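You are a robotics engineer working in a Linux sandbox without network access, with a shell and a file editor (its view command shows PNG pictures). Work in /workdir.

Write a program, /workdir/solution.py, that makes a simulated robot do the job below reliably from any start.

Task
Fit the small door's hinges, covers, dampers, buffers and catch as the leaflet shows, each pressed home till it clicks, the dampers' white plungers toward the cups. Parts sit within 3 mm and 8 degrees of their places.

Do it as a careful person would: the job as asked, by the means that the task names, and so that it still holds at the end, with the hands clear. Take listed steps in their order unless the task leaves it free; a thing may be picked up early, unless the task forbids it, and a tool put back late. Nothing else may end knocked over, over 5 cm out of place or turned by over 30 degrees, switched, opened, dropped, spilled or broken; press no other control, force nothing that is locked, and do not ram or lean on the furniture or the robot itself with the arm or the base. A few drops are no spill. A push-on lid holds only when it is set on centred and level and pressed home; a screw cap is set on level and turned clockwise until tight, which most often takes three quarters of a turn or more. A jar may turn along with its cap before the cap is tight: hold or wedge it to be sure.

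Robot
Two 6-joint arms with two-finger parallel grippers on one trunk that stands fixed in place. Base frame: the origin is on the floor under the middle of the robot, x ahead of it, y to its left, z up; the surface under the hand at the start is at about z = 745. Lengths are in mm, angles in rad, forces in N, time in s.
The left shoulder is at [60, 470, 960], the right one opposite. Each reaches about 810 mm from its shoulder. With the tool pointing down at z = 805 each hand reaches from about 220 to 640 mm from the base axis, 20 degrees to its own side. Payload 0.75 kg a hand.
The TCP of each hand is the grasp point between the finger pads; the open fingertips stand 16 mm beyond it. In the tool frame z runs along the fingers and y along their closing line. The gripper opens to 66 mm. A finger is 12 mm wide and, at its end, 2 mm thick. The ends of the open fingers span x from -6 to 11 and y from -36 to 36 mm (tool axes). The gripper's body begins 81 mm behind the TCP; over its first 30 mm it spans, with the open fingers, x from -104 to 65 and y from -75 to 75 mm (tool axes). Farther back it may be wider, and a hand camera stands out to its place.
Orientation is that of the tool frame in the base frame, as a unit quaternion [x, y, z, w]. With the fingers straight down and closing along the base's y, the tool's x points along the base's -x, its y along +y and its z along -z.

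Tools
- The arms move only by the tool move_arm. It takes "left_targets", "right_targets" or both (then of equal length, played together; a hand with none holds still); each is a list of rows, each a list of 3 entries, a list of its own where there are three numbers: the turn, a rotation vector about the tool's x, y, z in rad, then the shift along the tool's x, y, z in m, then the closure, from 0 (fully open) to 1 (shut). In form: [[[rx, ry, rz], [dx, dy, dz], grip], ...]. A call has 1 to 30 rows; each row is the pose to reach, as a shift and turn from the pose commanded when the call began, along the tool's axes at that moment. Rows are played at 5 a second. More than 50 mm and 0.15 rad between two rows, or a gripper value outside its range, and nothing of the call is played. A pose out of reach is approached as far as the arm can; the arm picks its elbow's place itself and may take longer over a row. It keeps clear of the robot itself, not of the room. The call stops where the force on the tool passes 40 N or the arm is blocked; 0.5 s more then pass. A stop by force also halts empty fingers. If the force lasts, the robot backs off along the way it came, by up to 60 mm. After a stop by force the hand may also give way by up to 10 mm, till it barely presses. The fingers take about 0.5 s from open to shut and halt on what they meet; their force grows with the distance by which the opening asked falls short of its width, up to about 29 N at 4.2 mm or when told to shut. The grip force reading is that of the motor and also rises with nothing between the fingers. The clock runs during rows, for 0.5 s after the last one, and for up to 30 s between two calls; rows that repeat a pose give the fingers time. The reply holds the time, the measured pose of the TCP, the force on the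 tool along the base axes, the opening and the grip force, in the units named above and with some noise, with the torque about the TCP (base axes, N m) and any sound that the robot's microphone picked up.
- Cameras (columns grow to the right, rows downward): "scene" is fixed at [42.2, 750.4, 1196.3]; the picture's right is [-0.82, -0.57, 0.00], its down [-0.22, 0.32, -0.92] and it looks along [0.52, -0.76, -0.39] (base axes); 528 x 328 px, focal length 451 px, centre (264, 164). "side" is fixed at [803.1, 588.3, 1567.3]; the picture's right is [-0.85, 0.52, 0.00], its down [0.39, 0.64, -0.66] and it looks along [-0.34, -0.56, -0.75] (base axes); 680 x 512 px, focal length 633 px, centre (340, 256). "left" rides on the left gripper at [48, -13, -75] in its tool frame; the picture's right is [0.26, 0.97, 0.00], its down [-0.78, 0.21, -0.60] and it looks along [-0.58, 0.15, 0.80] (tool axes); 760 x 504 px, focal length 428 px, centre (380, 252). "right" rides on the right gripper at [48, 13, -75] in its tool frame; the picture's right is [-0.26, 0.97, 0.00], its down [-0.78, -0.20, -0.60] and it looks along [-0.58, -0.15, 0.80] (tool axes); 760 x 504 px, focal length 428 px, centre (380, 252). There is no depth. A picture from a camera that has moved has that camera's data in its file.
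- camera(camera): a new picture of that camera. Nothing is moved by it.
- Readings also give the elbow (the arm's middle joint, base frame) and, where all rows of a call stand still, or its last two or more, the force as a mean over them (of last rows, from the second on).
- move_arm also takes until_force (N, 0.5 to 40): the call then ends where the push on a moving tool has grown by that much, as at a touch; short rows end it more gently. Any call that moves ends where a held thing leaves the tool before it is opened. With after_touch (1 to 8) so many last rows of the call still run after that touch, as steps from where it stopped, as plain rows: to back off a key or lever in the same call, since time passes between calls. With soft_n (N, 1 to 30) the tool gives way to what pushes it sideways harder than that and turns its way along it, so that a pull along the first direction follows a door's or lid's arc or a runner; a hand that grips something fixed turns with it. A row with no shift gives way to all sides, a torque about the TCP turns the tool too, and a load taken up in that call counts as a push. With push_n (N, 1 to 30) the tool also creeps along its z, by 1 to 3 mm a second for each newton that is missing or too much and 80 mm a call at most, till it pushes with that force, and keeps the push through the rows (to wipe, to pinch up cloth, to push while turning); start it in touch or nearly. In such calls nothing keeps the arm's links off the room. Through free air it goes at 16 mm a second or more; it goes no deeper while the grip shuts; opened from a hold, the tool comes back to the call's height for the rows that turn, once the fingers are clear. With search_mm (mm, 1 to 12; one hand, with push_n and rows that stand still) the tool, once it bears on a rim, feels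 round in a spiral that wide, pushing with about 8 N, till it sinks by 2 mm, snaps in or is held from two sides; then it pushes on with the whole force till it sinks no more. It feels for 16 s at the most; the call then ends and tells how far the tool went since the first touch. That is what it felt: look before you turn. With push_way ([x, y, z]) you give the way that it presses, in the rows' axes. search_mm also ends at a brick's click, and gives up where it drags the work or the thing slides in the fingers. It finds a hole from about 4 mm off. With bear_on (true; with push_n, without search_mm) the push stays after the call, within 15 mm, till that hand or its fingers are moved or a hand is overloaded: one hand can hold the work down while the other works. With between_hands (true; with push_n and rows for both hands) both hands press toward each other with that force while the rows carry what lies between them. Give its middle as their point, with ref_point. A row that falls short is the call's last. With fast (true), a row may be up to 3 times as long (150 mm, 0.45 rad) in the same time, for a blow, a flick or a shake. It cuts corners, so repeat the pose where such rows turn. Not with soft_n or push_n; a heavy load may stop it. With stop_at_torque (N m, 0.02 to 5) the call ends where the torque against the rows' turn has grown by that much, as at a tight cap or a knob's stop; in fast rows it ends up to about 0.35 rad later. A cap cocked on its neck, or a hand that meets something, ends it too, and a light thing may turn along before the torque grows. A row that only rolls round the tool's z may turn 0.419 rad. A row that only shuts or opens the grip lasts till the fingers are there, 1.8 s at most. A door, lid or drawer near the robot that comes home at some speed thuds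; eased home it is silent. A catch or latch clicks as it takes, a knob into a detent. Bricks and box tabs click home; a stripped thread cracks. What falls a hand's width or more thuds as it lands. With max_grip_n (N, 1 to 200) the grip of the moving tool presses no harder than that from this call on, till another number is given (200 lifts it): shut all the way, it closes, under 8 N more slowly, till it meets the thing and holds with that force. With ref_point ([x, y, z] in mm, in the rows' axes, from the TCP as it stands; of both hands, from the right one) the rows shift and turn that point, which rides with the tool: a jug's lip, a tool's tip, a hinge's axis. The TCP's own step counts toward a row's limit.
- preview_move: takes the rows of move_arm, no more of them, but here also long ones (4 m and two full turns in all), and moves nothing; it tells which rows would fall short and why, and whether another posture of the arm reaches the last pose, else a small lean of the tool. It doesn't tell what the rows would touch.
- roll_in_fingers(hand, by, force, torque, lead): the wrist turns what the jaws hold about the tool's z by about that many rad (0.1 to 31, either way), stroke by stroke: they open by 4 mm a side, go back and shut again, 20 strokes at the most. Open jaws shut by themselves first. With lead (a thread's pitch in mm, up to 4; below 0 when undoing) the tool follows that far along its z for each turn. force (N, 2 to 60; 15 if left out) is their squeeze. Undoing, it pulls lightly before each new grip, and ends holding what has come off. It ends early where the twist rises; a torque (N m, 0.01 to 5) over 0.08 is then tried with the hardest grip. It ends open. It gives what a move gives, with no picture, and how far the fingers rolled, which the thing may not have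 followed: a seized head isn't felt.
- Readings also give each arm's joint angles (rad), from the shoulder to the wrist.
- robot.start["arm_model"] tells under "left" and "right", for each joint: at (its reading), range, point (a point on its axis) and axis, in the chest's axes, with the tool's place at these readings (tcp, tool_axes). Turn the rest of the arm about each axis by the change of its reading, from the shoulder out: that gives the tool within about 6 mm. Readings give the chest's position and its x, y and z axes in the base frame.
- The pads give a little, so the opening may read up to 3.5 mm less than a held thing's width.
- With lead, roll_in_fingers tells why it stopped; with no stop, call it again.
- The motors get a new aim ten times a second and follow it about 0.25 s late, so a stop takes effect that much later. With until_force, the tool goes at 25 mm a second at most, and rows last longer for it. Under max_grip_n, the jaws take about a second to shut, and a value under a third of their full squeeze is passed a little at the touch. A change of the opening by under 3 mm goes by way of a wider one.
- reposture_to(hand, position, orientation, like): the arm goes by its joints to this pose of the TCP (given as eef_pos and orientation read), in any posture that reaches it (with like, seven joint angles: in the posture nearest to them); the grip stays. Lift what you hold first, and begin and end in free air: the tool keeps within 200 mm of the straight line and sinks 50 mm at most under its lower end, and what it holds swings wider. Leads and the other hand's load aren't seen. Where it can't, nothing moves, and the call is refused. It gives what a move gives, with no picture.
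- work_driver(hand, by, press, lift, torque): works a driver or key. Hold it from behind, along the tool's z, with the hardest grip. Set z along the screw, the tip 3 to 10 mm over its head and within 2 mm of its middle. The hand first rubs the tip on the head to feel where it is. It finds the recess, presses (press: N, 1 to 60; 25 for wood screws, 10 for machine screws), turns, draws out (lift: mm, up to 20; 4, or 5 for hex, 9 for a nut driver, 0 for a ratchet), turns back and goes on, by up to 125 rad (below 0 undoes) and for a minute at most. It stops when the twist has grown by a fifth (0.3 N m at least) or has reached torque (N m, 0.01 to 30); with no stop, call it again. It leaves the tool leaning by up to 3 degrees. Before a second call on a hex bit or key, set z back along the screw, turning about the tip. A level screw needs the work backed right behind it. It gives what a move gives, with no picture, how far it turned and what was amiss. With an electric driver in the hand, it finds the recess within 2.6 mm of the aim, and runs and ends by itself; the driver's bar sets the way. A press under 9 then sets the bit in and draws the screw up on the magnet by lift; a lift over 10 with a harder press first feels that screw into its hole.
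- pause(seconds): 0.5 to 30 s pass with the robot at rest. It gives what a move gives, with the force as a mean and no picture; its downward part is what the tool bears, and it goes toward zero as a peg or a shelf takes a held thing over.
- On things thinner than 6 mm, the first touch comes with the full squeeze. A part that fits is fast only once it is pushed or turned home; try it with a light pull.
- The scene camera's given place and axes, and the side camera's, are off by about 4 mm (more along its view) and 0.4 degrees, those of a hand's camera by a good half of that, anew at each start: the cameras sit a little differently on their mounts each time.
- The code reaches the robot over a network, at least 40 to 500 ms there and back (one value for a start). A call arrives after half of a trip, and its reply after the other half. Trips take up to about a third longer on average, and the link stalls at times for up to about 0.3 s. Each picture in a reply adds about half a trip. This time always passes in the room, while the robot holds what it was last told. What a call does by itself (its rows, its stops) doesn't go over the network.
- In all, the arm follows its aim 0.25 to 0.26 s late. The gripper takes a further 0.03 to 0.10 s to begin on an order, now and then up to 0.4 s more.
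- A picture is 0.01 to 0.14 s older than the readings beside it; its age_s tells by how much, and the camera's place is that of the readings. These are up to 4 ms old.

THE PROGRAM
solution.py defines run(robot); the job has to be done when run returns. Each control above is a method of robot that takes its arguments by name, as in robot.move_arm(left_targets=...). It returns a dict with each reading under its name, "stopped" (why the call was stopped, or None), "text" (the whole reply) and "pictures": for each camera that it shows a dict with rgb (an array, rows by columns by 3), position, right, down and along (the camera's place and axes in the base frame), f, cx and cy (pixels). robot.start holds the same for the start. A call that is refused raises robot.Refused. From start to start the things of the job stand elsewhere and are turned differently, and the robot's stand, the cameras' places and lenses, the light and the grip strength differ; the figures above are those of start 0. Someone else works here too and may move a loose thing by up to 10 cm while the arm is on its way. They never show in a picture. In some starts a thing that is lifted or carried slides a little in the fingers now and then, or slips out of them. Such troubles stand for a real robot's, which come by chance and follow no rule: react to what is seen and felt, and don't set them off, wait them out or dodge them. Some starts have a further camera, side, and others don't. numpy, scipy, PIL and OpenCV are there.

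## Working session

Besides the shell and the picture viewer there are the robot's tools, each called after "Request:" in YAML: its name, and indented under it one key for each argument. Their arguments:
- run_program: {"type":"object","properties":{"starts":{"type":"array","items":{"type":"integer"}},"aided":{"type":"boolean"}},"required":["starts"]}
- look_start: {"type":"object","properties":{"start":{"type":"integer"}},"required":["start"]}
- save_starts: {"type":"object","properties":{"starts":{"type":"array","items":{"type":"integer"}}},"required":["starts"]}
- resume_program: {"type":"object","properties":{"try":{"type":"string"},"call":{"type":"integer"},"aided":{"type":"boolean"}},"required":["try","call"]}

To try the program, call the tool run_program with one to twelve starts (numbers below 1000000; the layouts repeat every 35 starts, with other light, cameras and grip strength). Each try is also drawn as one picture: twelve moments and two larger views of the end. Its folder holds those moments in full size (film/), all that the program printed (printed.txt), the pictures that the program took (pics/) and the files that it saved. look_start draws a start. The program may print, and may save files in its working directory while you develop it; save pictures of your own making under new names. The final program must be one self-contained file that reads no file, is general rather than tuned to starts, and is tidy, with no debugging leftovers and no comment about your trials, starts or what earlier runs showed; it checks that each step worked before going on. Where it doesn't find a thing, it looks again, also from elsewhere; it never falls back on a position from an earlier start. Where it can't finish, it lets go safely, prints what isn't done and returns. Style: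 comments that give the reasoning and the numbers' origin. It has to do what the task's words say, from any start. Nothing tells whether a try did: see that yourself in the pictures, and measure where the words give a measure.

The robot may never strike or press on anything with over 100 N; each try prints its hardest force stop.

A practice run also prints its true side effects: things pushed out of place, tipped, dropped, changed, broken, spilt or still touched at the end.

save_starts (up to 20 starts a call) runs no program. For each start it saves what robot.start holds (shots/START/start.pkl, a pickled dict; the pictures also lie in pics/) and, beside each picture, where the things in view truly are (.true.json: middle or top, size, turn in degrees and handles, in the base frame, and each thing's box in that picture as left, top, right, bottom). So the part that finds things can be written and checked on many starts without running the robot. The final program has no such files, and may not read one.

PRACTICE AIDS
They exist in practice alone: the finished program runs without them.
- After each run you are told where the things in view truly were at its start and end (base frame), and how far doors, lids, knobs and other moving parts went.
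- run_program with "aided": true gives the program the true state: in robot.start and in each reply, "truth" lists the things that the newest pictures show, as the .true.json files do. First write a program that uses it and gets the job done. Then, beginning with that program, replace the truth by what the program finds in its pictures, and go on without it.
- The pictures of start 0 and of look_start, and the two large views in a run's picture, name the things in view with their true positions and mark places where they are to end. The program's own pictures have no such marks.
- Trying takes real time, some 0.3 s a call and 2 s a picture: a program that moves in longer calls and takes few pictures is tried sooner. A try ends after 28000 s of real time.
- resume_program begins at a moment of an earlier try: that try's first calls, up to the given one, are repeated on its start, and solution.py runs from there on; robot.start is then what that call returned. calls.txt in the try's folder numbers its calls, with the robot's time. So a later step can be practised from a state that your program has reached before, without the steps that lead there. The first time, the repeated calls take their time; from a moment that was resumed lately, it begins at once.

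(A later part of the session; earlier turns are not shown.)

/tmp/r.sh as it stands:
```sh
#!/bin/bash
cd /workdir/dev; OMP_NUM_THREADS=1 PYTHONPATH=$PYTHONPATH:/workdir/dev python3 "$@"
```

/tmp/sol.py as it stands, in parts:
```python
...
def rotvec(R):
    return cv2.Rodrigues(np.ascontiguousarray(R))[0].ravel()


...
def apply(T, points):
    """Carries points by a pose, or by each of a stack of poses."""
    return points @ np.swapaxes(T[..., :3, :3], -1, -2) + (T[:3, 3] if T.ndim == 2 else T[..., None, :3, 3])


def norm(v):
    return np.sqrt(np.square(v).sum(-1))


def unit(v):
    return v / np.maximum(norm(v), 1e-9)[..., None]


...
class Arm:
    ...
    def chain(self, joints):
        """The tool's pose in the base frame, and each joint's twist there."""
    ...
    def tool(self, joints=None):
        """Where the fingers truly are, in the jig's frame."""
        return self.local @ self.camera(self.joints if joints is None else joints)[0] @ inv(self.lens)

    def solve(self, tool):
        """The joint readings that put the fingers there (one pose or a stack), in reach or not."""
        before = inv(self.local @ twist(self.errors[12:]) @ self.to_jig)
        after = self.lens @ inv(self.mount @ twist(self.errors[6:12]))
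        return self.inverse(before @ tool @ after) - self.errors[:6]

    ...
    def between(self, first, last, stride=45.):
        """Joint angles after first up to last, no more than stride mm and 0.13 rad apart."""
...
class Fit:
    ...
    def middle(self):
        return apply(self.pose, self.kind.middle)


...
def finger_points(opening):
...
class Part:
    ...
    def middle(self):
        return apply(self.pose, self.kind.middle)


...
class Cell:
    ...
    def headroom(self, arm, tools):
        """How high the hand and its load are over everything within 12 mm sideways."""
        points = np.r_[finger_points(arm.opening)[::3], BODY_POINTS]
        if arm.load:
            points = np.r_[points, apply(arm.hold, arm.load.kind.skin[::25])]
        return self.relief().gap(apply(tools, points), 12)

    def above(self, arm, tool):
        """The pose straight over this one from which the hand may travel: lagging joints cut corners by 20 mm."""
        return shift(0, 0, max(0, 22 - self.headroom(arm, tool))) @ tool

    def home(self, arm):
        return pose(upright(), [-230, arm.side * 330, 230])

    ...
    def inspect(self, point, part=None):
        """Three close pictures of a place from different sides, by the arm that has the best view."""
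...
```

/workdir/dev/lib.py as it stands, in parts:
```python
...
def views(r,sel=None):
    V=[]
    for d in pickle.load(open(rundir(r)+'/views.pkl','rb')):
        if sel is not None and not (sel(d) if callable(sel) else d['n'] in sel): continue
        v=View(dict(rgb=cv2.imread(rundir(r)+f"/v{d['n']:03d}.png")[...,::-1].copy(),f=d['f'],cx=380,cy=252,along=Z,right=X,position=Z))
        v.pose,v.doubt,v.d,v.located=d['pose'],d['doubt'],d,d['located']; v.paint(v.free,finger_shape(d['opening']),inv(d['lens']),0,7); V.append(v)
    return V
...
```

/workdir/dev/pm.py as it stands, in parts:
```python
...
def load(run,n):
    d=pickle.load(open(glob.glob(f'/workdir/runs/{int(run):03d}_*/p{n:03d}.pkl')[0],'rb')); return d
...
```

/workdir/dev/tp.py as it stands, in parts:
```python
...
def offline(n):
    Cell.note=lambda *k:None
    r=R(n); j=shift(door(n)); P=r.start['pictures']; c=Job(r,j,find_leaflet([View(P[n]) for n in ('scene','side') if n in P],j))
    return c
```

View /workdir/v/a.png

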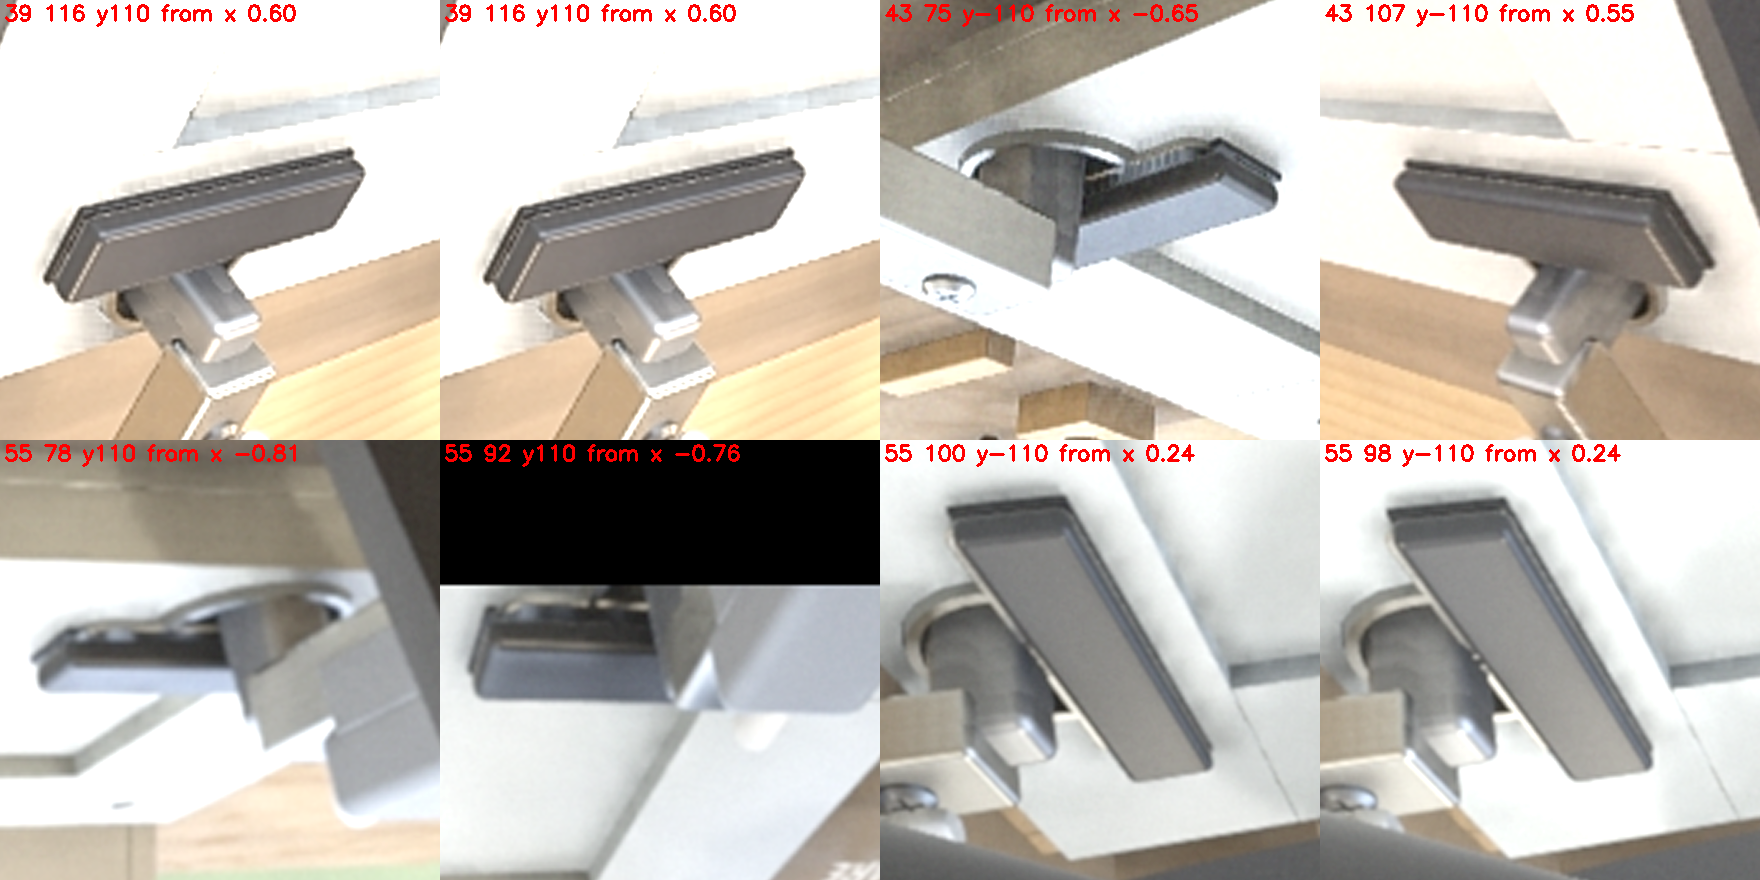

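```bash
cd /workdir/dev; cat > /tmp/a.py <<'E'
from lib import *
import re
for d in sorted(glob.glob('/workdir/runs/02[02]_*')):
    try: L=pickle.load(open(d+'/views.pkl','rb'))
    except Exception: continue
    lines=open(d+'/log.txt').read().split('\n'); done=None
    for i,l in enumerate(lines):
        if l.startswith('  look'): n=int(l.split()[1]); h=l.split()[-1]
        if l.startswith('=='): lab=l
        if re.match(r' \* inserted (cover|buffer|catch) 0',l):
            kind=l.split()[2]
            # the next look after the insertion carries the measured hold
            nn=[int(x.split()[1]) for x in lines[i:i+40] if x.startswith('  look')]
            e=[x for x in L if x['n']==nn[0]][0]
            e0=[x for x in L if x['n']==n][0]
            name=[k for k,(t,o,hold) in e0['tools'].items() if hold is not None and o<{'cover':17.5,'buffer':14.5,'catch':22}[kind]][0]
            t,o,hold=e['tools'][name]
            P=apply(inv(hold),finger_points(e0['tools'][name][1])); lo=P[P[:,2].argmin()]
            F=[x for x in lines[max(i-12,0):i] if x.startswith(('     prs','     low'))][-1]
            print(d[-7:],kind,name,'tip',lo.round(1),'snap' if 'snap' in l else '--- ',re.findall(r'\[[^\]]*\]',l)[-2:],re.findall(r'F \[[^\]]*\]',F)[0])
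E
/tmp/r.sh /tmp/a.py | sort -k2,2 -s
```

```text
_start0 buffer left tip [-2.7  7.8  0.2] snap ['[1.21 0.03 1.36]', '[-0.1 -0.5  0.1]'] F [ 0.4 -0.3  7.2]
_start0 buffer right tip [-4.  -7.7  1.3] ---  ['[-0.5   1.42  7.6 ]', '[ 0.3  0.2 -0. ]'] F [2.3 0.1 4.3]
start12 buffer left tip [-4.6 -7.6  2.3] ---  ['[ 1.36 -0.54  7.52]', '[-0.2 -0.2  0.2]'] F [ 3.2 -2.3  8.9]
start19 buffer left tip [-6.9 -7.7  0.8] snap ['[-0.53  0.24  0.45]', '[-0.1 -0.3  0.3]'] F [0.3 0.4 2.1]
start19 buffer right tip [5.9 7.3 0.8] ---  ['[-0.06  0.18  1.06]', '[0.3 0.2 0.2]'] F [-0.3  1.8 13.8]
_start2 buffer left tip [-2.1  7.3  0.7] ---  ['[ 1.09 -0.21  7.38]', '[-0.1 -0.4  0.4]'] F [ 1.9 -2.4  6.8]
_start2 buffer right tip [-5.6 -7.7  0.1] ---  ['[ 0.01 -0.53  0.22]', '[ 0.  -0.4  0.2]'] F [ 1.6  1.1 14. ]
start28 buffer left tip [-2.   7.4  1. ] ---  ['[0.01 1.59 7.93]', '[ 0.  -0.1  0.3]'] F [ 3.7 -0.2  6.4]
start28 buffer left tip [-2.4 -7.6 -1.1] ---  ['[0.78 1.62 9.75]', '[-0.  -0.3  0.1]'] F [ 4.7 -2.7  6.2]
start28 buffer right tip [-1.8 -8.  -1.1] ---  ['[ 0.16 -0.47  6.61]', '[ 0.2 -0.  -0.6]'] F [-1.8  0.2  8.1]
_start3 buffer left tip [-3.6  7.3  1.3] snap ['[0.02 0.35 0.5 ]', '[-0.2 -0.4  0.2]'] F [ 5.6 -3.5  4.2]
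start34 buffer left tip [-5.1  7.5  1.3] snap ['[ 0.15 -0.37  0.16]', '[ 0.1 -0.2  0.1]'] F [-0.2 -0.8  3.7]
start34 buffer right tip [-4.7 -7.7  1. ] snap ['[-0.85  0.08  0.36]', '[-0.  -0.1 -0.3]'] F [-0.6 -0.8  2.9]
_start4 buffer left tip [-3.5  7.8  0.9] ---  ['[ 1.1  -0.4   0.14]', '[-0.2 -0.3  0.2]'] F [-3.2  3.  14.4]
_start5 buffer left tip [ 3.  -7.4  0.9] ---  ['[-1.51  0.1   7.65]', '[-0.1  0.3 -0.2]'] F [ 5.1 -4.1  6.8]
_start6 buffer left tip [3.6 7.6 0.2] ---  ['[-0.11 -0.17  1.25]', '[ 0.   0.2 -0.2]'] F [-4.2  2.2 12.2]
_start6 buffer right tip [-4.4 -7.8  1. ] snap ['[ 0.21  0.09 -0.28]', '[-0.1 -0.3 -0. ]'] F [-1.3 -0.9  6.1]
_start7 buffer left tip [-3.4  7.6  1.3] ---  ['[0.05 0.21 7.72]', '[ 0.1 -0.3  0.1]'] F [ 1.5 -0.4  6.3]
_start7 buffer right tip [4.  7.8 1.1] ---  ['[-1.56 -0.61  7.53]', '[-0.2  0.8  0.1]'] F [-1.5 -0.3  8.6]
_start8 buffer left tip [3.2 7.5 1.3] ---  ['[-1.31  0.51  6.82]', '[ 0.   0.2 -0.1]'] F [0.3 1.4 6.2]
_start8 buffer left tip [ 1.4  7.6 -0.1] ---  ['[-0.35 -0.29  1.38]', '[ 0.  -0.1 -0.1]'] F [ 0.  -0.6 14.8]
_start8 buffer right tip [-3.9 -7.5  0.3] ---  ['[ 0.34 -0.52  0.73]', '[ 0.1 -0.3  0.1]'] F [-3.6 -1.6 15.8]
start38 buffer left tip [-3.7  7.6  0.6] snap ['[-0.43 -0.24  1.26]', '[ 0.1 -0.2  0.1]'] F [ 4.2 -3.2  0.3]
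start38 buffer right tip [-3.2 -7.8 -0.5] ---  ['[-0.02 -0.52  1.77]', '[ 0.1 -0.4 -0.3]'] F [-0.   0.9 12.2]
start39 buffer left tip [-4.1  7.6  1. ] snap ['[0.09 0.25 0.32]', '[ 0.4 -0.4 -0.5]'] F [-1.8  1.4  5.3]
start39 buffer right tip [-1.  -7.8 -0. ] ---  ['[ 1.03 -1.29  1.56]', '[-0.1 -0.4 -0.2]'] F [-4.6 -2.5 12.4]
start43 buffer left tip [-3.3  7.8  0.7] snap ['[0.27 0.33 0.35]', '[-0.2 -0.4  0. ]'] F [-5.4  4.4  9. ]
start43 buffer right tip [-3.6  7.6  0.5] ---  ['[ 0.   -0.35  0.67]', '[-0.  -0.3  0.3]'] F [ 3.5  0.3 13.6]
start55 buffer left tip [-5.7  7.7  1.4] ---  ['[1.41 0.34 7.32]', '[-0.1 -0.6  0.1]'] F [ 6.2 -2.   7.5]
start55 buffer right tip [-4.3 -7.8 -0.4] ---  ['[ 2.11 -0.56  1.43]', '[-0.2 -0.2  0.1]'] F [ 0.5  0.  12.9]
_start0 catch left tip [-4.6 11.9 -0.4] ---  ['[-1.54  0.69  9.59]', '[ 0.   0.2 -0.3]'] F [-1.1 -1.2  8.4]
_start0 catch left tip [-4.6 11.9 -0.4] ---  ['[ 1.23 -0.09  0.28]', '[-0.  -0.2  0.3]'] F [-3.8 -2.9 12.9]
start12 catch left tip [-4.8 11.8  2. ] ---  ['[1.23 0.15 0.6 ]', '[-0.1 -0.2  0.2]'] F [ 0.7  1.2 15.4]
start19 catch left tip [  3.7 -11.2   0.7] snap ['[-0.12  0.24  0.29]', '[-0.1 -0.1 -0.1]'] F [ 0.2 -2.3  5.8]
_start2 catch right tip [-4.8 11.2  1.5] snap ['[-0.1  -0.24  0.48]', '[-0.  -0.1  0.1]'] F [-2.3 -1.5  4. ]
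_start3 catch right tip [ -3.4 -11.    0.9] snap ['[ 0.44 -0.07  0.45]', '[ 0.1 -0.4 -0.2]'] F [-3.3 -1.4  0.2]
start34 catch left tip [-5.1 11.7  1.3] ---  ['[ 1.23 -0.14  1.3 ]', '[ 0.4 -0.  -0. ]'] F [-1.7 -2.5 13.7]
_start6 catch right tip [-3.4 11.3  0.8] ---  ['[ 1.4  -0.55  0.09]', '[-0.  -0.5  0. ]'] F [ 1.6  0.4 12.2]
start38 catch right tip [ -3.8 -10.9   0.7] ---  ['[ 0.15 -0.25  0.09]', '[-0.2  0.1  0.5]'] F [-5.3 -3.5 12.4]
start39 catch right tip [-4.2 11.5  0.9] snap ['[-0.73 -0.01 -0.21]', '[ 0.1 -0.3 -0.3]'] F [-3.8 -3.8  5.9]
start43 catch left tip [-3.3 12.2  0.7] ---  ['[1.15 0.02 0.82]', '[ 0.1 -0.4  0.1]'] F [-3.6 -3.8 12.5]
start55 catch left tip [-3.1 11.1  5.3] snap ['[-0.34  0.15 -0.19]', '[ 0.1  0.3 -0.1]'] F [-1.5  3.1  4.8]
_start0 cover left tip [ -9.3 -24.2   2.2] snap ['[-0.03  0.28  0.64]', '[-0.1 -0.5 -0.3]'] F [0.9 1.4 9.4]
_start0 cover right tip [ -9.5 -25.7   0.8] snap ['[-0.07 -0.02  0.74]', '[ 0.1 -0.2 -0.1]'] F [-2.8 -1.3  4. ]
start12 cover left tip [-9.4 25.1  0. ] snap ['[-0.13 -0.37  0.7 ]', '[-0.2 -0.2  0.1]'] F [ 0.2 -2.  12.4]
start12 cover right tip [  9.6 -23.    2.4] snap ['[ 0.1  -0.43 -0.16]', '[ 0.  -0.1 -0.2]'] F [-1.1 -3.6  3.9]
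start19 cover left tip [  9.6 -24.4   1.2] snap ['[0.12 0.06 0.26]', '[ 0.1 -0.1  0.2]'] F [-1.9  1.5  5.1]
start19 cover right tip [  9.7 -25.5   1.3] snap ['[-0.19 -0.27  0.64]', '[-0.2 -0.4  0.2]'] F [-3.3 -1.5 -1.9]
start19 cover right tip [  9.7 -26.    1.3] snap ['[ 0.   -0.28 -0.25]', '[ 0.2 -0.1 -0.2]'] F [ 0.7 -0.5 12.7]
_start2 cover left tip [ -9.7 -25.    2.1] snap ['[ 0.55 -0.32  0.32]', '[0.1 0.2 0.3]'] F [ 1.9 -0.4  3.4]
start28 cover left tip [ 9.9 25.  -0.6] ---  ['[0.33 0.   1.63]', '[-0.2  0.1  0. ]'] F [-0.6  0.9 12.2]
start28 cover right tip [  9.7 -24.7   1.1] snap ['[-0.08 -0.16  0.44]', '[ 0.2 -0.2 -0.2]'] F [3.  0.5 0.2]
_start3 cover left tip [ -9.6 -26.2   2.2] snap ['[-1.32  0.34  0.78]', '[0.3 0.3 0.3]'] F [-0.3  0.4  4.5]
_start3 cover right tip [  9.8 -25.    1.9] snap ['[-0.67 -0.98  0.66]', '[-0.2  0.1 -0.3]'] F [-1.8 -0.1 -1.9]
start34 cover left tip [  9.4 -24.3   1.9] snap ['[-0.76  0.38  0.83]', '[ 0.1  0.2 -0. ]'] F [-0.6  0.1  4.8]
start34 cover right tip [  9.7 -24.6   1.5] snap ['[ 0.09 -0.53 -0.06]', '[ 0.2 -0.1 -0.1]'] F [2.2 2.3 2.4]
_start4 cover left tip [  9.5 -24.5   1. ] snap ['[0.46 0.12 0.49]', '[ 0.1  0.2 -0.2]'] F [ 3.2 -3.3  7.9]
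_start4 cover right tip [  9.8 -25.3  -0.4] ---  ['[-0.43 -0.15  1.36]', '[-0.1  0.2 -0.2]'] F [ 1.3  1.4 13.7]
_start4 cover right tip [  9.6 -25.7   2.3] ---  ['[-0.5   0.11  0.91]', '[-0.1  0.3  0.1]'] F [ 2.2  2.  13.4]
_start4 cover right tip [ -9.5 -25.9   0.7] ---  ['[-0.7  -0.55  1.44]', '[-0.3  0.5 -0. ]'] F [-0.1  0.9 12.2]
_start4 cover right tip [  9.8 -25.2  -0.3] snap ['[0.21 0.38 1.26]', '[ 0.2 -0.2 -0.1]'] F [-1.8 -1.6  3.9]
_start5 cover right tip [  9.4 -25.8  -0.3] ---  ['[-0.03 -0.3   0.72]', '[ 0.3 -0.2 -0.1]'] F [ 2.7  1.3 13.6]
_start6 cover left tip [ -9.8 -24.7   0.5] snap ['[ 0.26 -0.05  1.08]', '[ 0.1 -0.1  0.2]'] F [-0.2 -1.6  0.4]
_start7 cover left tip [-9.3 25.8  1.4] snap ['[-0.23 -0.11  1.75]', '[-0.1 -0.2  0.3]'] F [ 1.3 -0.5  0. ]
_start7 cover right tip [  9.9 -25.3   0.4] snap ['[0.26 0.12 0.83]', '[0.  0.  0.2]'] F [-0.2 -0.5  0.9]
_start8 cover left tip [ -9.4 -24.4   1.8] snap ['[ 0.12 -0.33  1.75]', '[ 0.  -0.   0.5]'] F [-2.4  1.8 -0.6]
_start8 cover right tip [  9.5 -25.5   0.5] snap ['[-0.3   0.42  0.57]', '[-0.5  0.   0.3]'] F [-2.5 -1.6  7.7]
start35 cover left tip [-11.2 -27.9   0.5] snap ['[-0.35  1.11 -1.43]', '[-0.5  1.4 -0.2]'] F [-0.4  0.1 -4.6]
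start35 cover right tip [  9.5 -24.5   0.7] snap ['[-0.65 -0.01  0.47]', '[ 0.2  0.1 -0.3]'] F [-3.5  0.9 -0.3]
start38 cover left tip [ -9.9 -25.6   1.1] snap ['[ 0.26 -0.78  0.57]', '[-0.2  0.   0.1]'] F [ 5.2 -3.2  3. ]
start38 cover right tip [  9.7 -25.5   2.1] snap ['[-0.11  0.3  -1.06]', '[-0.1  0.1  0. ]'] F [-3.  -1.8  4.9]
start39 cover left tip [ -9.8 -25.7   0.9] snap ['[0.03 0.03 0.42]', '[0.1 0.  0.1]'] F [ 1.5 -0.6  5.7]
start39 cover right tip [  9.6 -24.8   0.1] ---  ['[-1.26 -0.52  1.78]', '[ 0.3  0.3 -0.4]'] F [ 0.8  1.6 14.9]
start39 cover right tip [  9.5 -25.   -0.3] ---  ['[-0.8  -0.13  1.09]', '[-0.1 -0.   0.2]'] F [-0.7  0.6 15.8]
start43 cover left tip [ -9.7 -25.1   3.3] snap ['[-0.03 -0.67 -0.71]', '[0.1 0.  0.1]'] F [ 5.9 -2.3  6.1]
start43 cover right tip [ 10.  -25.4  -0.3] ---  ['[-0.56 -0.77  1.01]', '[ 0.2 -0.1 -0.3]'] F [ 0.4  0.3 12.3]
start47 cover left tip [ -9.4 -26.3   1.2] snap ['[ 0.18 -0.64  0.76]', '[ 0.2 -0.   0. ]'] F [ 4.  -1.8  2.7]
start47 cover right tip [  9.5 -25.8  -1.1] ---  ['[0.82 0.63 4.5 ]', '[ 0.2 -0.1 -0. ]'] F [ 0.3 -2.   7.3]
start55 cover left tip [ -9.5 -24.6   0.9] snap ['[0.49 0.36 0.67]', '[-0.1  0.2  0.2]'] F [ 2.4 -2.  -1.7]
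start55 cover right tip [  9.7 -23.5   0.7] snap ['[ 0.3  -0.17  0.59]', '[ 0.2  0.1 -0.2]'] F [ 2.8 -0.3  7.3]
```

```bash
cd /workdir; awk '/== left cover 1/,/== right cover 1/' runs/022_start35/log.txt | grep -v "look " | cut -c1-140 | head -90
```

```text
== left cover 1 calls 110 cpu 28
 * room [ 0.23 -0.05]
 * located cover 0.87 [78. 84. 93.] [0.3 4.9] [ 17.01 245.03  -9.77] deg [-0.  -0.6 -0. ]
 * move cover left 2.7 True 832 skew [0. 0. 0.] leans 20.0 20.0
     low 28.4 [-1.4  -0.17] [-0.2 -0.   0.2] F [-5.8  2.5 -0.5] u [ 0  0  0 -2  0  2]
     low 21.0 [-0.84 -0.08] [-0.1  0.1 -0.2] F [-5.8  3.3  0. ] u [ 2 18  6 -1 -3  2]
     low 16.1 [-0.58  0.1 ] [0. 0. 0.] F [ 2.1 -1.5  0.2] u [ 1 22  6 -1 -3  2]
     low 11.8 [-0.05  0.54] [-0.1  0.1 -0. ] F [-2.7  0.3  0.6] u [ 1 22  6 -3 -3  2]
     low 10.4 [1.77 0.2 ] [ 0.1  0.8 -0.1] F [2.1 0.  1.1] u [-2 22  6 -3 -3  2]
     low 4.7 [ 0.25 -0.49] [ 0.1  0.1 -0.3] F [-0.8 -0.1  0.1] u [-2 22 -6 -3  3 -2]
     low -2.9 [-2.49  0.75] [ 0.1 -0.3 -0.5] F [ 2.5 -0.6  1.3] u [  1 -22   6  -3  -3   2]
     low 0.4 [0.88 0.01] [ 0.4  0.3 -0.1] F [-3.4  2.1  0.9] u [ 1 22 -6 -3  3  2]
     low -1.1 [0.35 0.14] [ 0.3  0.2 -0.1] F [ 1.3 -0.3 -0.6] u [ 0 -1 -3 -1  2 -1]
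     low -5.1 [-0.5   1.27] [ 0.  -0.  -0.4] F [ 1.5 -0.2 -2.3] u [-2 -3  6  3 -3 -2]
     low -2.3 [-0.43  0.67] [ 0.2 -0.1 -0.2] F [ 4.4 -0.8 -0.6] u [ 2 -2 -6 -3  3  2]
     low -1.5 [-0.52 -0.12] [0.5 0.1 0.1] F [-1.6  0.2 -0.8] u [-3  1 -6 -3  3  2]
     low 3.5 [1.95 1.1 ] [0.1 0.5 0.1] F [-3.4  1.8 -0.7] u [-3 -1 -6  3  3 -2]
     low 4.9 [ 1.29 -0.17] [0.2 0.3 0.1] F [-0.2  0.9 -0.9] u [-3 -1 -6  0  3 -2]
     low -1.8 [-1.58  0.79] [-0.1 -0.3 -0.4] F [ 5.  -1.9 -0.2] u [-2 22  6  1 -3 -2]
     low -2.8 [-1.67  0.74] [-0.  -0.1  0.2] F [-2.2  1.3  0.2] u [ 2 20 -6 -3 -2  2]
     low 0.3 [ 0.38 -0.49] [ 0.4  0.3 -0.1] F [-5.1  1.2 -0.1] u [ 2 22 -6 -3  3 -2]
 * closed 0.0 16.8
setback: the fingers missed the cover
== left cover 2 calls 134 cpu 30
 * room [ 0.23 -0.05]
 * located cover 0.87 [74. 73. 94.] [0.2 0.2] [ 16.98 245.05  -9.71] deg [-0.1 -0.4 -0. ]
 * move cover left 2.9 True 320 skew [0. 0. 0.] leans 20.0 20.0
     low 29.0 [ 0.29 -1.18] [-0.1 -0.1  0.2] F [-0.7  0.   0.6] u [ 1  0  0 -1  0  0]
     low 22.8 [-0.42  0.1 ] [-0.2  0.   0.3] F [ 2.3 -0.6  1. ] u [  2 -22   6  -2  -3   2]
     low -3.7 [-6.19  1.56] [-0.6 -2.1 -0. ] F [ 1.9 -1.1  0.1] u [ 1 22 -6 -3 -3  2]
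     low -6.7 [-5.06  2.42] [-0.6 -1.6  0.7] F [-5.5  1.9  0.4] u [ 1 22 -6 -3 -3  2]
     low -6.3 [-0.54  1.1 ] [-0.3 -0.5  0.4] F [1.  0.7 0.3] u [-3 21 -6 -3 -3 -2]
     low 1.0 [0.58 0.21] [-0.1 -0.5  0.5] F [-8.5  2.5 -0.2] u [-3 18 -6 -3  3 -2]
     low -5.4 [-0.27  1.61] [-0.7 -0.5 -0. ] F [ 3.3 -1.4  0.2] u [-3 22  6  3 -3 -2]
     low 0.5 [ 0.92 -0.79] [-0.  -0.2  1. ] F [-7.   2.1  0.7] u [ 2 22 -6 -3  3  2]
     low -0.9 [ 0.28 -0.25] [-0.1 -0.3  1. ] F [ 7.2 -3.6 -0.5] u [ 0  2 -9  0  5 -2]
 * closed 0.0 16.8
setback: the fingers missed the cover
== left cover 3 calls 153 cpu 32
 * room [ 0.23 -0.05]
 * located cover 0.85 [92. 76. 75.] [3.1 1.7] [ 19.52 246.8   -9.71] deg [-0.1 -0.5  1.7]
 * move cover left 4.6 True 324 skew [0. 0. 0.] leans 20.0 20.0
     low 27.4 [0.18 1.62] [ 0.2 -0.1 -0.1] F [ 6.4 -2.1  0.6] u [0 0 0 0 0 0]
     low 23.7 [-0.06 -0.07] [ 0.2  0.1 -0.3] F [ 2.6 -0.8  1.1] u [-1 21  6 -3 -3  2]
     low 21.5 [ 0.77 -0.69] [ 0.2  0.5 -0. ] F [ 1.7 -0.4  1.7] u [-1 22  6 -3 -3  2]
     low 14.2 [-0.02 -0.33] [ 0.2  0.2 -0.3] F [ 2.3 -1.1  1.2] u [-1 22  6 -2 -3 -2]
     low 9.3 [-0.32 -0.16] [-0.   0.2 -0.4] F [ 1.5 -0.2  1.1] u [ 3 22  6 -3 -3  2]
     low 5.5 [-1.35 -1.2 ] [ 0.3 -0.   0.2] F [ 1.  -0.4  0.8] u [ 3 22 -6 -3 -3  2]
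     low -0.6 [-2.52  0.68] [-0.2 -0.2  0.3] F [ 1.9 -1.1 -0.1] u [ 3 21  6  3 -3 -1]
     low -3.1 [-1.1   0.56] [-0.   0.1 -0. ] F [-2.3  0.4  1.1] u [ 2 18 -6 -1 -3 -1]
     low -3.2 [-0.77  0.59] [-0.1  0.2 -0. ] F [ 1.5 -0.3  0.2] u [ 3 17 -6 -3  3 -2]
     low 0.6 [-0.56 -0.88] [ 0.4 -0.2 -0.4] F [ 0.2 -0.4  0.3] u [ 2 14 -6 -3  3 -2]
     low -6.3 [-2.5   0.09] [ 0.2 -0.1 -0.1] F [ 4.9 -0.1  0.7] u [-2 22  6  3 -3  2]
     low -0.0 [-0.22 -0.35] [0.2 0.  0.1] F [-7.8  2.6  0.5] u [ 3 17 -6 -3  3 -2]
     low 3.4 [ 0.73 -0.69] [ 0.3  0.1 -0. ] F [-1.   0.2  0.4] u [ 0  0 11  0 -8  5]
     low -0.1 [0.57 0.09] [ 0.2  0.3 -0.1] F [ 3.3 -1.5  0.5] u [-2 20  6  2 -3  2]
 * closed 15.6 16.8
     low 36.1 [-0.26 -0.45] [-0.2 -0.  -0.1] F [0.4 0.5 0.5] u [-1 -1  3  0 -3  0]
     low 32.4 [ 0.26 -1.17] [0.2 0.1 0. ] F [ 2.  -1.9  1.1] u [ 1 19  6 -3 -3  2]
     low 27.3 [ 0.39 -0.2 ] [ 0.2  0.1 -0.3] F [ 2.5 -1.5  1.2] u [ 2 22  6 -3 -3  2]
     low 21.0 [0.   0.89] [-0.1 -0.1 -0.2] F [-0.7  1.   1.2] u [ 1 22  6 -3 -3  2]
     low 10.7 [-0.24  1.39] [-0.  -0.2  0. ] F [ 0.1 -0.9  0.9] u [-2 22  6 -3 -3  2]
     low 10.6 [0.09 0.97] [ 0.1 -0.1 -0.1] F [-0.5  0.4  1.5] u [-2 22  6 -3 -3  2]
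     low 6.2 [0.22 1.01] [-0.  -0.  -0.2] F [-2.5  2.4  0.2] u [-2 22  6 -3 -3  2]
     low 3.0 [ 1.98 -0.26] [0.1 0.5 0.2] F [ 2.2 -2.   0.8] u [-2 22 -6 -3 -3  2]
     low -1.5 [0.08 1.76] [-0.1 -0.1 -0.1] F [ 5.  -0.8 -0.2] u [-2 22  6 -1  3 -2]
 * hold cover [0.67 0.5 ] [78. 49.] [0.89 4.7  1.39] deg [3.7 0.1 0.8] [0.15 0.37 0.31] 15.6
 * firm [0.34 0.48] [ 0.28 -0.07  0.  ] deg [0.4 0.1 0.1]
 * hold cover [0.72 0.62] [79. 49.] [ 0.43 -1.49  1.1 ] deg [-0.5  0.3  0.2] [0.14 0.35 0.29] 15.6
 * firm [0.71 0.51] [ 0.09 -0.07 -0.02] deg [ 0.1  0.  -0. ]
     low 11.0 [-1.11  1.53] [-0.3 -1.8 -0.3] F [ 2.7 -1.8  0.1] u [ 0  1 -2  0  1  0]
     low 4.5 [-0.81  1.14] [-0.9 -1.1  0.5] F [-4.1  3.9  1. ] u [-2 22  6  3 -3  2]
     low 0.2 [ 0.38 -1.18] [-0.6 -0.5  0.4] F [ 2.5 -2.2  0. ] u [ 0 22  6 -3 -3  2]
   >> ['heard: snap']
     low -3.9 [ 0.34 -1.1 ] [-0.5 -0.6  0.2] F [-0.4  0.1 -4.6] u [ 2 19  6 -2 -3  2]
     low -1.4 [ 0.34 -1.1 ] [-0.5 -0.6  0.2] F [-0.4  0.1 -4.6] u [ 2 19  6 -2 -3  2]
 * inserted cover 0 True {'snap'} [-0.35  1.11 -1.43] deg [-0.5  1.4 -0.2]
   >> ['heard: pop']
 * RESULT cover False {'snap', 'pop'} [0.91 0.81] [ 0.25 -1.04 -0.06] deg [ 0.3 -1.   0.3]
== left hinge 2 calls 200 cpu 37
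 * poke left 20.0 [ 8.6  0.  15. ] 1.3899588579584554
     low 39.5 [-0.78 -1.93] [0.5 0.1 0.1] F [ 1.7 -1.6  0. ] u [ 0  2 -3  5  4 -3]
     low 37.2 [ 0.32 -2.6 ] [0.6 0.4 0.1] F [ 0.7 -2.   1.1] u [ 2 20  6  2 -3 -2]
     low 30.9 [ 0.01 -0.81] [0.  0.4 0.2] F [ 1.  -1.5  0. ] u [ 2 22  6  2 -3 -1]
     low 22.8 [-0.71  0.32] [-0.3  0.   0.2] F [-0.3 -0.8  1. ] u [ 2 22  6 -2 -3 -2]
     low 18.0 [ 0.52 -0.56] [-0.2  0.1 -0. ] F [ 2.  -0.5  1. ] u [ 2 22 -6 -2 -3 -2]
     low 8.9 [-2.46  0.99] [-0.  -0.6 -0. ] F [ 0.5 -1.   0.4] u [ 0 22  6 -3 -3  2]
     low 3.5 [-1.53  2.2 ] [-0.1 -0.5 -0.3] F [-0.5  1.   1.5] u [ 1 22  6  2 -3 -2]
     low 4.0 [-0.44  1.43] [ 0.1 -0.3  0.1] F [-4.2  4.5  0.1] u [-2 21 -4  0 -3  2]
     low 5.0 [ 1.34 -0.67] [0.6 0.3 0.1] F [-0.9  0.4  0.8] u [-2 22  5  3 -3  2]
```

```bash
cd /workdir; grep -B9 -A3 "out of reach" runs/022_start38/log.txt | cut -c1-260; awk '/== left cover 1/,/== left cover 2/' runs/022_start43/log.txt | grep -v "look \|low " | cut -c1-160; cat dev/tp.py | head -40
```

```text
     low 1.7 [-0.09 -0.15] [ 0.3  0.1 -0.1] F [-2.3 -0.8  1.4] u [ 1 18 -5 -2 -3  2]
     low 2.0 [1.4  0.85] [-0.4  0.3  0.2] F [-4.1 -1.6  1.8] u [-1 17 -4  2 -3 -2]
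     low 0.4 [0.66 0.04] [-0.3  0.2  0.1] F [1.1 1.  4.1] u [-1 18  2 -8  4  3]
     prs 1.5 sank 0.02 F [3.2 2.8 7.1] at [  73.43 -155.2     1.92] 12.2
     prs 3.0 sank 0.03 F [3.1 2.3 7.7] at [  73.43 -155.23    1.89] 12.2
     prs 4.5 sank 0.01 F [4.4 3.4 9.4] at [  73.41 -155.25    1.88] 12.2
     prs 6.0 sank 0.12 F [ 1.3  2.3 12. ] at [  73.46 -155.18    1.76] 12.2
     prs 7.5 sank 0.00 F [-0.   0.9 12.2] at [  73.44 -155.27    1.77] 12.2
 * inserted buffer 0 True set() [-0.02 -0.52  1.77] deg [ 0.1 -0.4 -0.3]
   >> ["right hand out of reach, approached as far as the arm can: row 1 (row 1: the arm can't take that pose from this posture; short by 0.0 mm and 0.052 rad)"]
setback: the arm fell short
== right buffer 4 calls 682 cpu 86
 * poke right 20.0 [ 3.6   0.92 15.  ] 0.40963051720811006
--
     low 0.9 [0.21 0.14] [-0.  -0.   0.1] F [-3.5 -2.5  1.5] u [-2 22  6 -3 -3 -2]
     low 0.6 [0.53 0.42] [-0.2  0.2  0.2] F [ 0.5 -0.4  2.4] u [-2 22  6  0 -3  2]
     low -0.2 [-0.62 -0.33] [ 0.3  0.  -0.5] F [-2.8 -2.1  1.5] u [-1 22  5  3  3 -2]
     prs 1.5 sank 0.30 F [1.7 1.2 2.9] at [72.47 -0.38  0.99] 19.2
     prs 3.0 sank 0.59 F [-2.9 -1.8  5.4] at [72.8  -0.36  0.39] 19.2
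     prs 4.5 sank 0.10 F [-2.6 -1.6  8.4] at [73.1  -0.16  0.29] 19.2
     prs 6.0 sank 0.10 F [-4.7 -3.2 10.5] at [73.17 -0.1   0.19] 19.2
     prs 7.5 sank 0.10 F [-5.3 -3.5 12.4] at [73.27 -0.09  0.09] 19.2
 * inserted catch 0 True set() [ 0.15 -0.25  0.09] deg [-0.2  0.1  0.5]
   >> ['right hand out of reach, approached as far as the arm can: row 1 (row 1: the arm is stretched; short by 0.0 mm and 0.07 rad)']
setback: the arm fell short
== catch 2 calls 757 cpu 90
 * poke right 40.0 [ 3.6   1.57 15.  ] 2.1633683594449526
== left cover 1 calls 164 cpu 38
 * room [ 0.3  -0.33]
 * located cover 0.88 [89. 90. 92.] [0.2 4.8] [ 16.83 245.01  -9.6 ] deg [-0.2 -0.3 -0. ]
 * move cover left 1.8 True 305 skew [0. 0. 0.] leans 10.0 10.0
 * closed 16.2 16.8
 * hold cover [0.78 0.59] [88. 46.] [-0.19  0.54  1.92] deg [-1.1  1.2 -0.6] [0.12 0.23 0.28] 16.2
 * firm [0.59 0.58] [-0.15 -0.37  0.46] deg [ 0.7  0.1 -0.6]
setback: the cover has slid too far in the fingers
== left cover 2 calls 202 cpu 41
from dbg import *
class R:
    def __init__(s,n): s.start=start(n)
def offline(n):
    Cell.note=lambda *k:None
    r=R(n); j=shift(door(n)); P=r.start['pictures']; c=Job(r,j,find_leaflet([View(P[n]) for n in ('scene','side') if n in P],j))
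    return c
```

```bash
cd /workdir/dev; cat > /tmp/a.py <<'E'
from tp import *
c=offline(0)
rows=[]
for d in sorted(glob.glob('/workdir/runs/02[02]_*')):
    try: S=pickle.load(open(d+'/steps.pkl','rb'))
    except Exception: continue
    for name,lab,n,q0,a0,a1,q1,F,t in S:
        if n==1 and abs(F[2])<3 and np.abs(a1-a0).max()>.002:
            arm=c.arms[name=='right']
            qp=a1+np.clip(q0-a1,-arm.DRAG,arm.DRAG)
            e=(arm.chain(q1)[0]-arm.chain(qp)[0])[:3,3]
            rows.append((q0[2],q0[1],q0[4],*e,*(q1-qp)))
            if 'start35' in d and lab.startswith('left cover') and abs(e[2])>4: print(lab,q0,e)
R=np.array(rows); print(len(R))
for lo,hi in zip([.3,.4,.5,.6,.7,.8,1,1.2,1.5,1.8],[.4,.5,.6,.7,.8,1,1.2,1.5,1.8,3]):
    i=(R[:,0]>lo)&(R[:,0]<=hi)
    if i.any(): print(lo,hi,i.sum(),'z rms %.2f p50 %.2f p90 %.2f max %.1f'%(np.sqrt((R[i,5]**2).mean()),*np.percentile(abs(R[i,5]),[50,90,100])),'xy rms %.2f p90 %.2f'%(np.sqrt((R[i,3:5]**2).sum(1).mean()),np.percentile(norm(R[i,3:5]),90)),(R[i,6:].std(0)*1000).round(1))
for lo,hi in zip([.2,.35,.5,.7,1,1.3],[.35,.5,.7,1,1.3,2.2]):
    i=(R[:,2]>lo)&(R[:,2]<=hi)&(R[:,0]>.7)
    if i.any(): print('wrist',lo,hi,i.sum(),'z rms %.2f p50 %.2f p90 %.2f max %.1f'%(np.sqrt((R[i,5]**2).mean()),*np.percentile(abs(R[i,5]),[50,90,100])),'xy rms %.2f p90 %.2f'%(np.sqrt((R[i,3:5]**2).sum(1).mean()),np.percentile(norm(R[i,3:5]),90)),(R[i,6:].std(0)*1000).round(1))
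E
/tmp/r.sh /tmp/a.py
```

```text
left cover 1 [-0.34  1.32  0.34 -0.35  1.39  1.27] [-0.9   0.52 -5.09]
left cover 1 [-0.34  1.36  0.36 -0.35  1.34  1.28] [-2.48  1.13 -6.09]
left cover 1 [-0.34  1.36  0.37 -0.36  1.32  1.3 ] [-0.52  0.79 -4.26]
left cover 1 [-0.34  1.36  0.38 -0.36  1.32  1.3 ] [2.   1.16 4.04]
left cover 1 [-0.34  1.36  0.35 -0.36  1.34  1.29] [-2.39  1.05 -6.46]
left cover 2 [-0.33  1.34  0.33 -0.35  1.37 -1.86] [ -6.02   1.76 -23.89]
left cover 2 [-0.33  1.39  0.33 -0.35  1.36 -1.86] [-2.85  2.09 -5.41]
left cover 2 [-0.33  1.4   0.29 -0.35  1.36 -1.85] [-1.15  1.77 -5.75]
left cover 3 [-0.34  1.34  0.4  -0.36  1.31  1.28] [-2.23  1.12 -4.19]
left cover 3 [-0.34  1.35  0.4  -0.36  1.31  1.27] [-2.42  0.37 -6.6 ]
left cover 3 [-0.6   1.26  0.43 -0.32  1.29  1.02] [-0.34  0.77 -4.46]
left cover 4 [-0.71  1.18  0.6  -0.02  1.02 -1.04] [-1.47  1.05 -4.5 ]
7839
0.3 0.4 207 z rms 3.74 p50 1.75 p90 5.62 max 23.9 xy rms 1.56 p90 2.50 [ 0.8  5.4 11.5  3.6  9.   4.2]
0.4 0.5 414 z rms 2.16 p50 1.06 p90 3.47 max 8.7 xy rms 1.23 p90 2.07 [1.  3.3 8.3 3.5 7.2 4.1]
0.5 0.6 1054 z rms 1.74 p50 0.80 p90 2.91 max 7.6 xy rms 1.11 p90 1.77 [0.9 2.6 6.1 5.  6.1 5.2]
0.6 0.7 718 z rms 1.56 p50 0.75 p90 2.61 max 5.9 xy rms 1.07 p90 1.66 [1.  2.6 5.5 3.2 5.8 4. ]
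0.7 0.8 784 z rms 1.55 p50 0.70 p90 2.44 max 10.2 xy rms 1.25 p90 2.03 [0.9 2.4 5.6 4.1 5.9 4.7]
0.8 1 1304 z rms 1.21 p50 0.59 p90 1.93 max 7.7 xy rms 1.04 p90 1.67 [1.  2.2 4.  4.1 4.8 4.6]
1 1.2 1289 z rms 1.07 p50 0.55 p90 1.79 max 6.8 xy rms 1.01 p90 1.58 [1.  2.1 3.3 4.  4.4 4.7]
1.2 1.5 987 z rms 1.03 p50 0.52 p90 1.57 max 6.0 xy rms 1.07 p90 1.68 [1.2 2.2 2.6 3.7 4.1 4.5]
1.5 1.8 678 z rms 0.84 p50 0.47 p90 1.28 max 4.6 xy rms 0.99 p90 1.57 [1.4 2.3 2.2 3.6 3.8 4.6]
1.8 3 400 z rms 0.88 p50 0.42 p90 1.25 max 5.3 xy rms 1.09 p90 1.74 [1.6 2.7 2.1 6.1 4.  6.9]
wrist 0.2 0.35 13 z rms 0.51 p50 0.27 p90 0.91 max 1.0 xy rms 0.74 p90 0.99 [0.8 1.2 2.1 5.9 3.1 7.2]
wrist 0.35 0.5 293 z rms 1.26 p50 0.71 p90 1.94 max 7.7 xy rms 1.03 p90 1.60 [ 1.2  2.1  2.9  9.3  4.5 10.1]
wrist 0.5 0.7 522 z rms 1.26 p50 0.70 p90 2.01 max 5.7 xy rms 1.09 p90 1.70 [1.2 2.3 3.  6.5 4.5 7.2]
wrist 0.7 1 1690 z rms 1.06 p50 0.51 p90 1.52 max 10.2 xy rms 1.10 p90 1.73 [1.3 2.2 2.9 3.8 4.3 4.6]
wrist 1 1.3 2509 z rms 1.17 p50 0.55 p90 1.89 max 7.1 xy rms 1.08 p90 1.67 [1.  2.3 4.1 2.7 4.8 3.4]
wrist 1.3 2.2 415 z rms 1.09 p50 0.50 p90 1.71 max 5.0 xy rms 0.94 p90 1.51 [1.  2.4 4.1 2.1 4.8 2.8]
```

```bash
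cd /workdir/dev; cat > /tmp/a.py <<'E'
from tp import *
c=offline(3); print(c.arms[1].stops.T)
np.set_printoptions(precision=3)
S=pickle.load(open('/workdir/runs/022_start38/steps.pkl','rb'))
for L in ('right buffer 3','catch 1'):
    s=[x for x in S if x[1]==L]
    for name,lab,n,q0,a0,a1,q1,F,t in s[-4:]: print(lab,n,a1,q1,F)
    i=max(k for k,x in enumerate(S) if x[1]==L)
    for name,lab,n,q0,a0,a1,q1,F,t in S[i+1:i+5]: print('  ',lab,n,q0,a1,q1,F)
E
/tmp/r.sh /tmp/a.py; grep -n "680\|681\|682\|683" /workdir/runs/022_start38/calls.txt | cut -c1-200 | head -5
cat > /tmp/b.py <<'E'
from tp import *
c=offline(47%35)
L=pickle.load(open('/workdir/runs/022_start47/views.pkl','rb')); e=[x for x in L if x['n']==84][0]
c.parts=[Part(dict(hinge=HINGE,cover=COVER,damper=DAMPER,buffer=BUFFER,catch=CATCH)[k],T) for k,T in e['parts']]
arm=c.arms[1]; print(e['joints'],c.jig[:3,3])
for a in c.arms:
    q=e['joints'] if a is arm else a.solve(c.home(a))
    T=a.chain(q)[0]; rv=rotvec(T[:3,:3]); c.reply=dict(c.reply); c.reply[a.name+'_eef_pos']=T[:3,3].tolist(); c.reply[a.name+'_orientation']=[*(np.sin(norm(rv)/2)*unit(rv)),np.cos(norm(rv)/2)]; c.reply[a.name+'_opening']=30
p=[p for p in c.parts if p.kind is COVER and p.middle[0]<-150][0]
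def travel(arm,tool,polite=False):
    g=arm.solve(c.above(arm,tool)); print('to',arm.name,tool[:3,3],g,c.headroom(arm,tool),c.way(arm,g) is not None)
    print('  ',np.array([c.headroom(arm,arm.tool(q)) for q in [arm.joints]+arm.between(arm.joints,g,30)]).round())
c.travel=travel; c.look=lambda *k:None; Arm.open_wide=lambda *k:None
c.inspect(p.middle,p)
E
/tmp/r.sh /tmp/b.py
```

```text
[[-3.05 -1.62 -0.16 -3.05 -1.83 -3.05]
 [ 3.05  1.42  2.91  3.05  2.2   3.05]]
right buffer 3 3 [0.327 1.107 1.07  0.851 0.59  1.785] [0.327 1.077 1.069 0.869 0.584 1.773] [3.11 2.34 7.7 ]
right buffer 3 3 [0.327 1.112 1.072 0.85  0.59  1.785] [0.327 1.077 1.067 0.867 0.586 1.78 ] [4.36 3.35 9.38]
right buffer 3 3 [0.327 1.118 1.073 0.849 0.59  1.785] [0.328 1.076 1.068 0.864 0.582 1.785] [ 1.26  2.29 11.96]
right buffer 3 3 [0.327 1.124 1.074 0.849 0.59  1.784] [0.327 1.077 1.068 0.865 0.584 1.782] [-0.03  0.92 12.23]
   right buffer 4 1 [0.327 1.077 1.065 0.855 0.588 1.794] [0.327 1.077 1.065 0.855 0.588 1.794] [0.327 1.077 1.064 0.866 0.589 1.782] [-0.15  0.16  0.02]
   right buffer 4 6 [0.327 1.077 1.064 0.866 0.589 1.782] [0.327 1.018 1.065 0.808 0.629 1.855] [0.323 1.038 1.15  0.937 0.562 1.696] [-2.9 -0.5 -0.4]
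   right buffer 4 17 [-0.835  1.215  0.449  0.02   0.807  0.805] [-0.574  0.05   1.725  0.069  1.366 -0.512] [-0.576  0.021  1.748  0.073  1.34  -0.519] [-1.7  0.1  0.5]
   right buffer 4 45 [0.323 1.038 1.148 0.93  0.561 1.703] [ 0.481  1.105  0.736  0.014  0.933 -1.585] [ 0.48   1.135  0.724  0.015  0.947 -1.584] [-1.8 -0.4 -0.9]
catch 1 4 [ 0.658  1.355  0.556  0.075  0.559 -0.112] [ 0.658  1.322  0.548  0.074  0.55  -0.113] [-2.88 -1.8   5.39]
catch 1 4 [ 0.658  1.363  0.558  0.075  0.559 -0.112] [ 0.658  1.325  0.543  0.073  0.552 -0.113] [-2.57 -1.63  8.4 ]
catch 1 4 [ 0.658  1.369  0.559  0.075  0.561 -0.112] [ 0.657  1.325  0.544  0.079  0.55  -0.118] [-4.74 -3.21 10.48]
catch 1 4 [ 0.658  1.376  0.561  0.075  0.562 -0.112] [ 0.658  1.327  0.538  0.073  0.556 -0.11 ] [-5.3  -3.53 12.41]
   catch 2 1 [ 0.658  1.325  0.541  0.073  0.554 -0.118] [ 0.658  1.325  0.541  0.073  0.554 -0.118] [ 0.658  1.325  0.545  0.071  0.544 -0.113] [1.35 0.6  0.84]
   catch 2 6 [ 0.658  1.325  0.545  0.071  0.544 -0.113] [ 0.658  1.274  0.544  0.068  0.596 -0.108] [ 0.658  1.267  0.671  0.089  0.46  -0.133] [-1.3 -1.   1.8]
   catch 2 24 [ 0.658  1.267  0.671  0.089  0.46  -0.133] [ 0.674  1.262  0.544  0.005  0.619 -1.58 ] [ 0.674  1.28   0.545 -0.002  0.623 -1.571] [-2.6 -2.5 -0.1]
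   catch 2 2 [ 0.674  1.28   0.545 -0.002  0.623 -1.571] [ 0.674  1.28   0.544 -0.002  0.623 -1.571] [ 0.675  1.28   0.545 -0.002  0.623 -1.571] [ 1.51  0.87 -0.31]
530:530 680.6 s move_arm
531:531 682.6 s move_arm
680:680 890.5 s move_arm
681:681 891.9 s move_arm
682:682 894.5 s move_arm
[ 0.83  0.27  2.12 -0.15  0.63  0.9 ] [553. -20. 776.]
to right [-234.59 -217.49   70.56] [0.7  0.4  1.89 0.06 0.85 2.19] 76.14275899123714 True
   [36. 36. 37. 51. 52. 54. 56. 57. 59. 69. 71. 73. 76. 76.]
to right [-270.94 -229.01   66.39] [ 0.82  0.26  2.11 -0.14  0.65  0.89] 38.65131862551185 True
   [36. 39.]
to right [-240.29 -265.52   66.37] [ 0.52  0.28  2.09  0.28  0.67 -1.65] 64.32156461842942 True
   [ 36.  36. -58.  24.  24.  24.  24.  25.  41.  42.  61.  60. -60. -61.  59.  64.]
```

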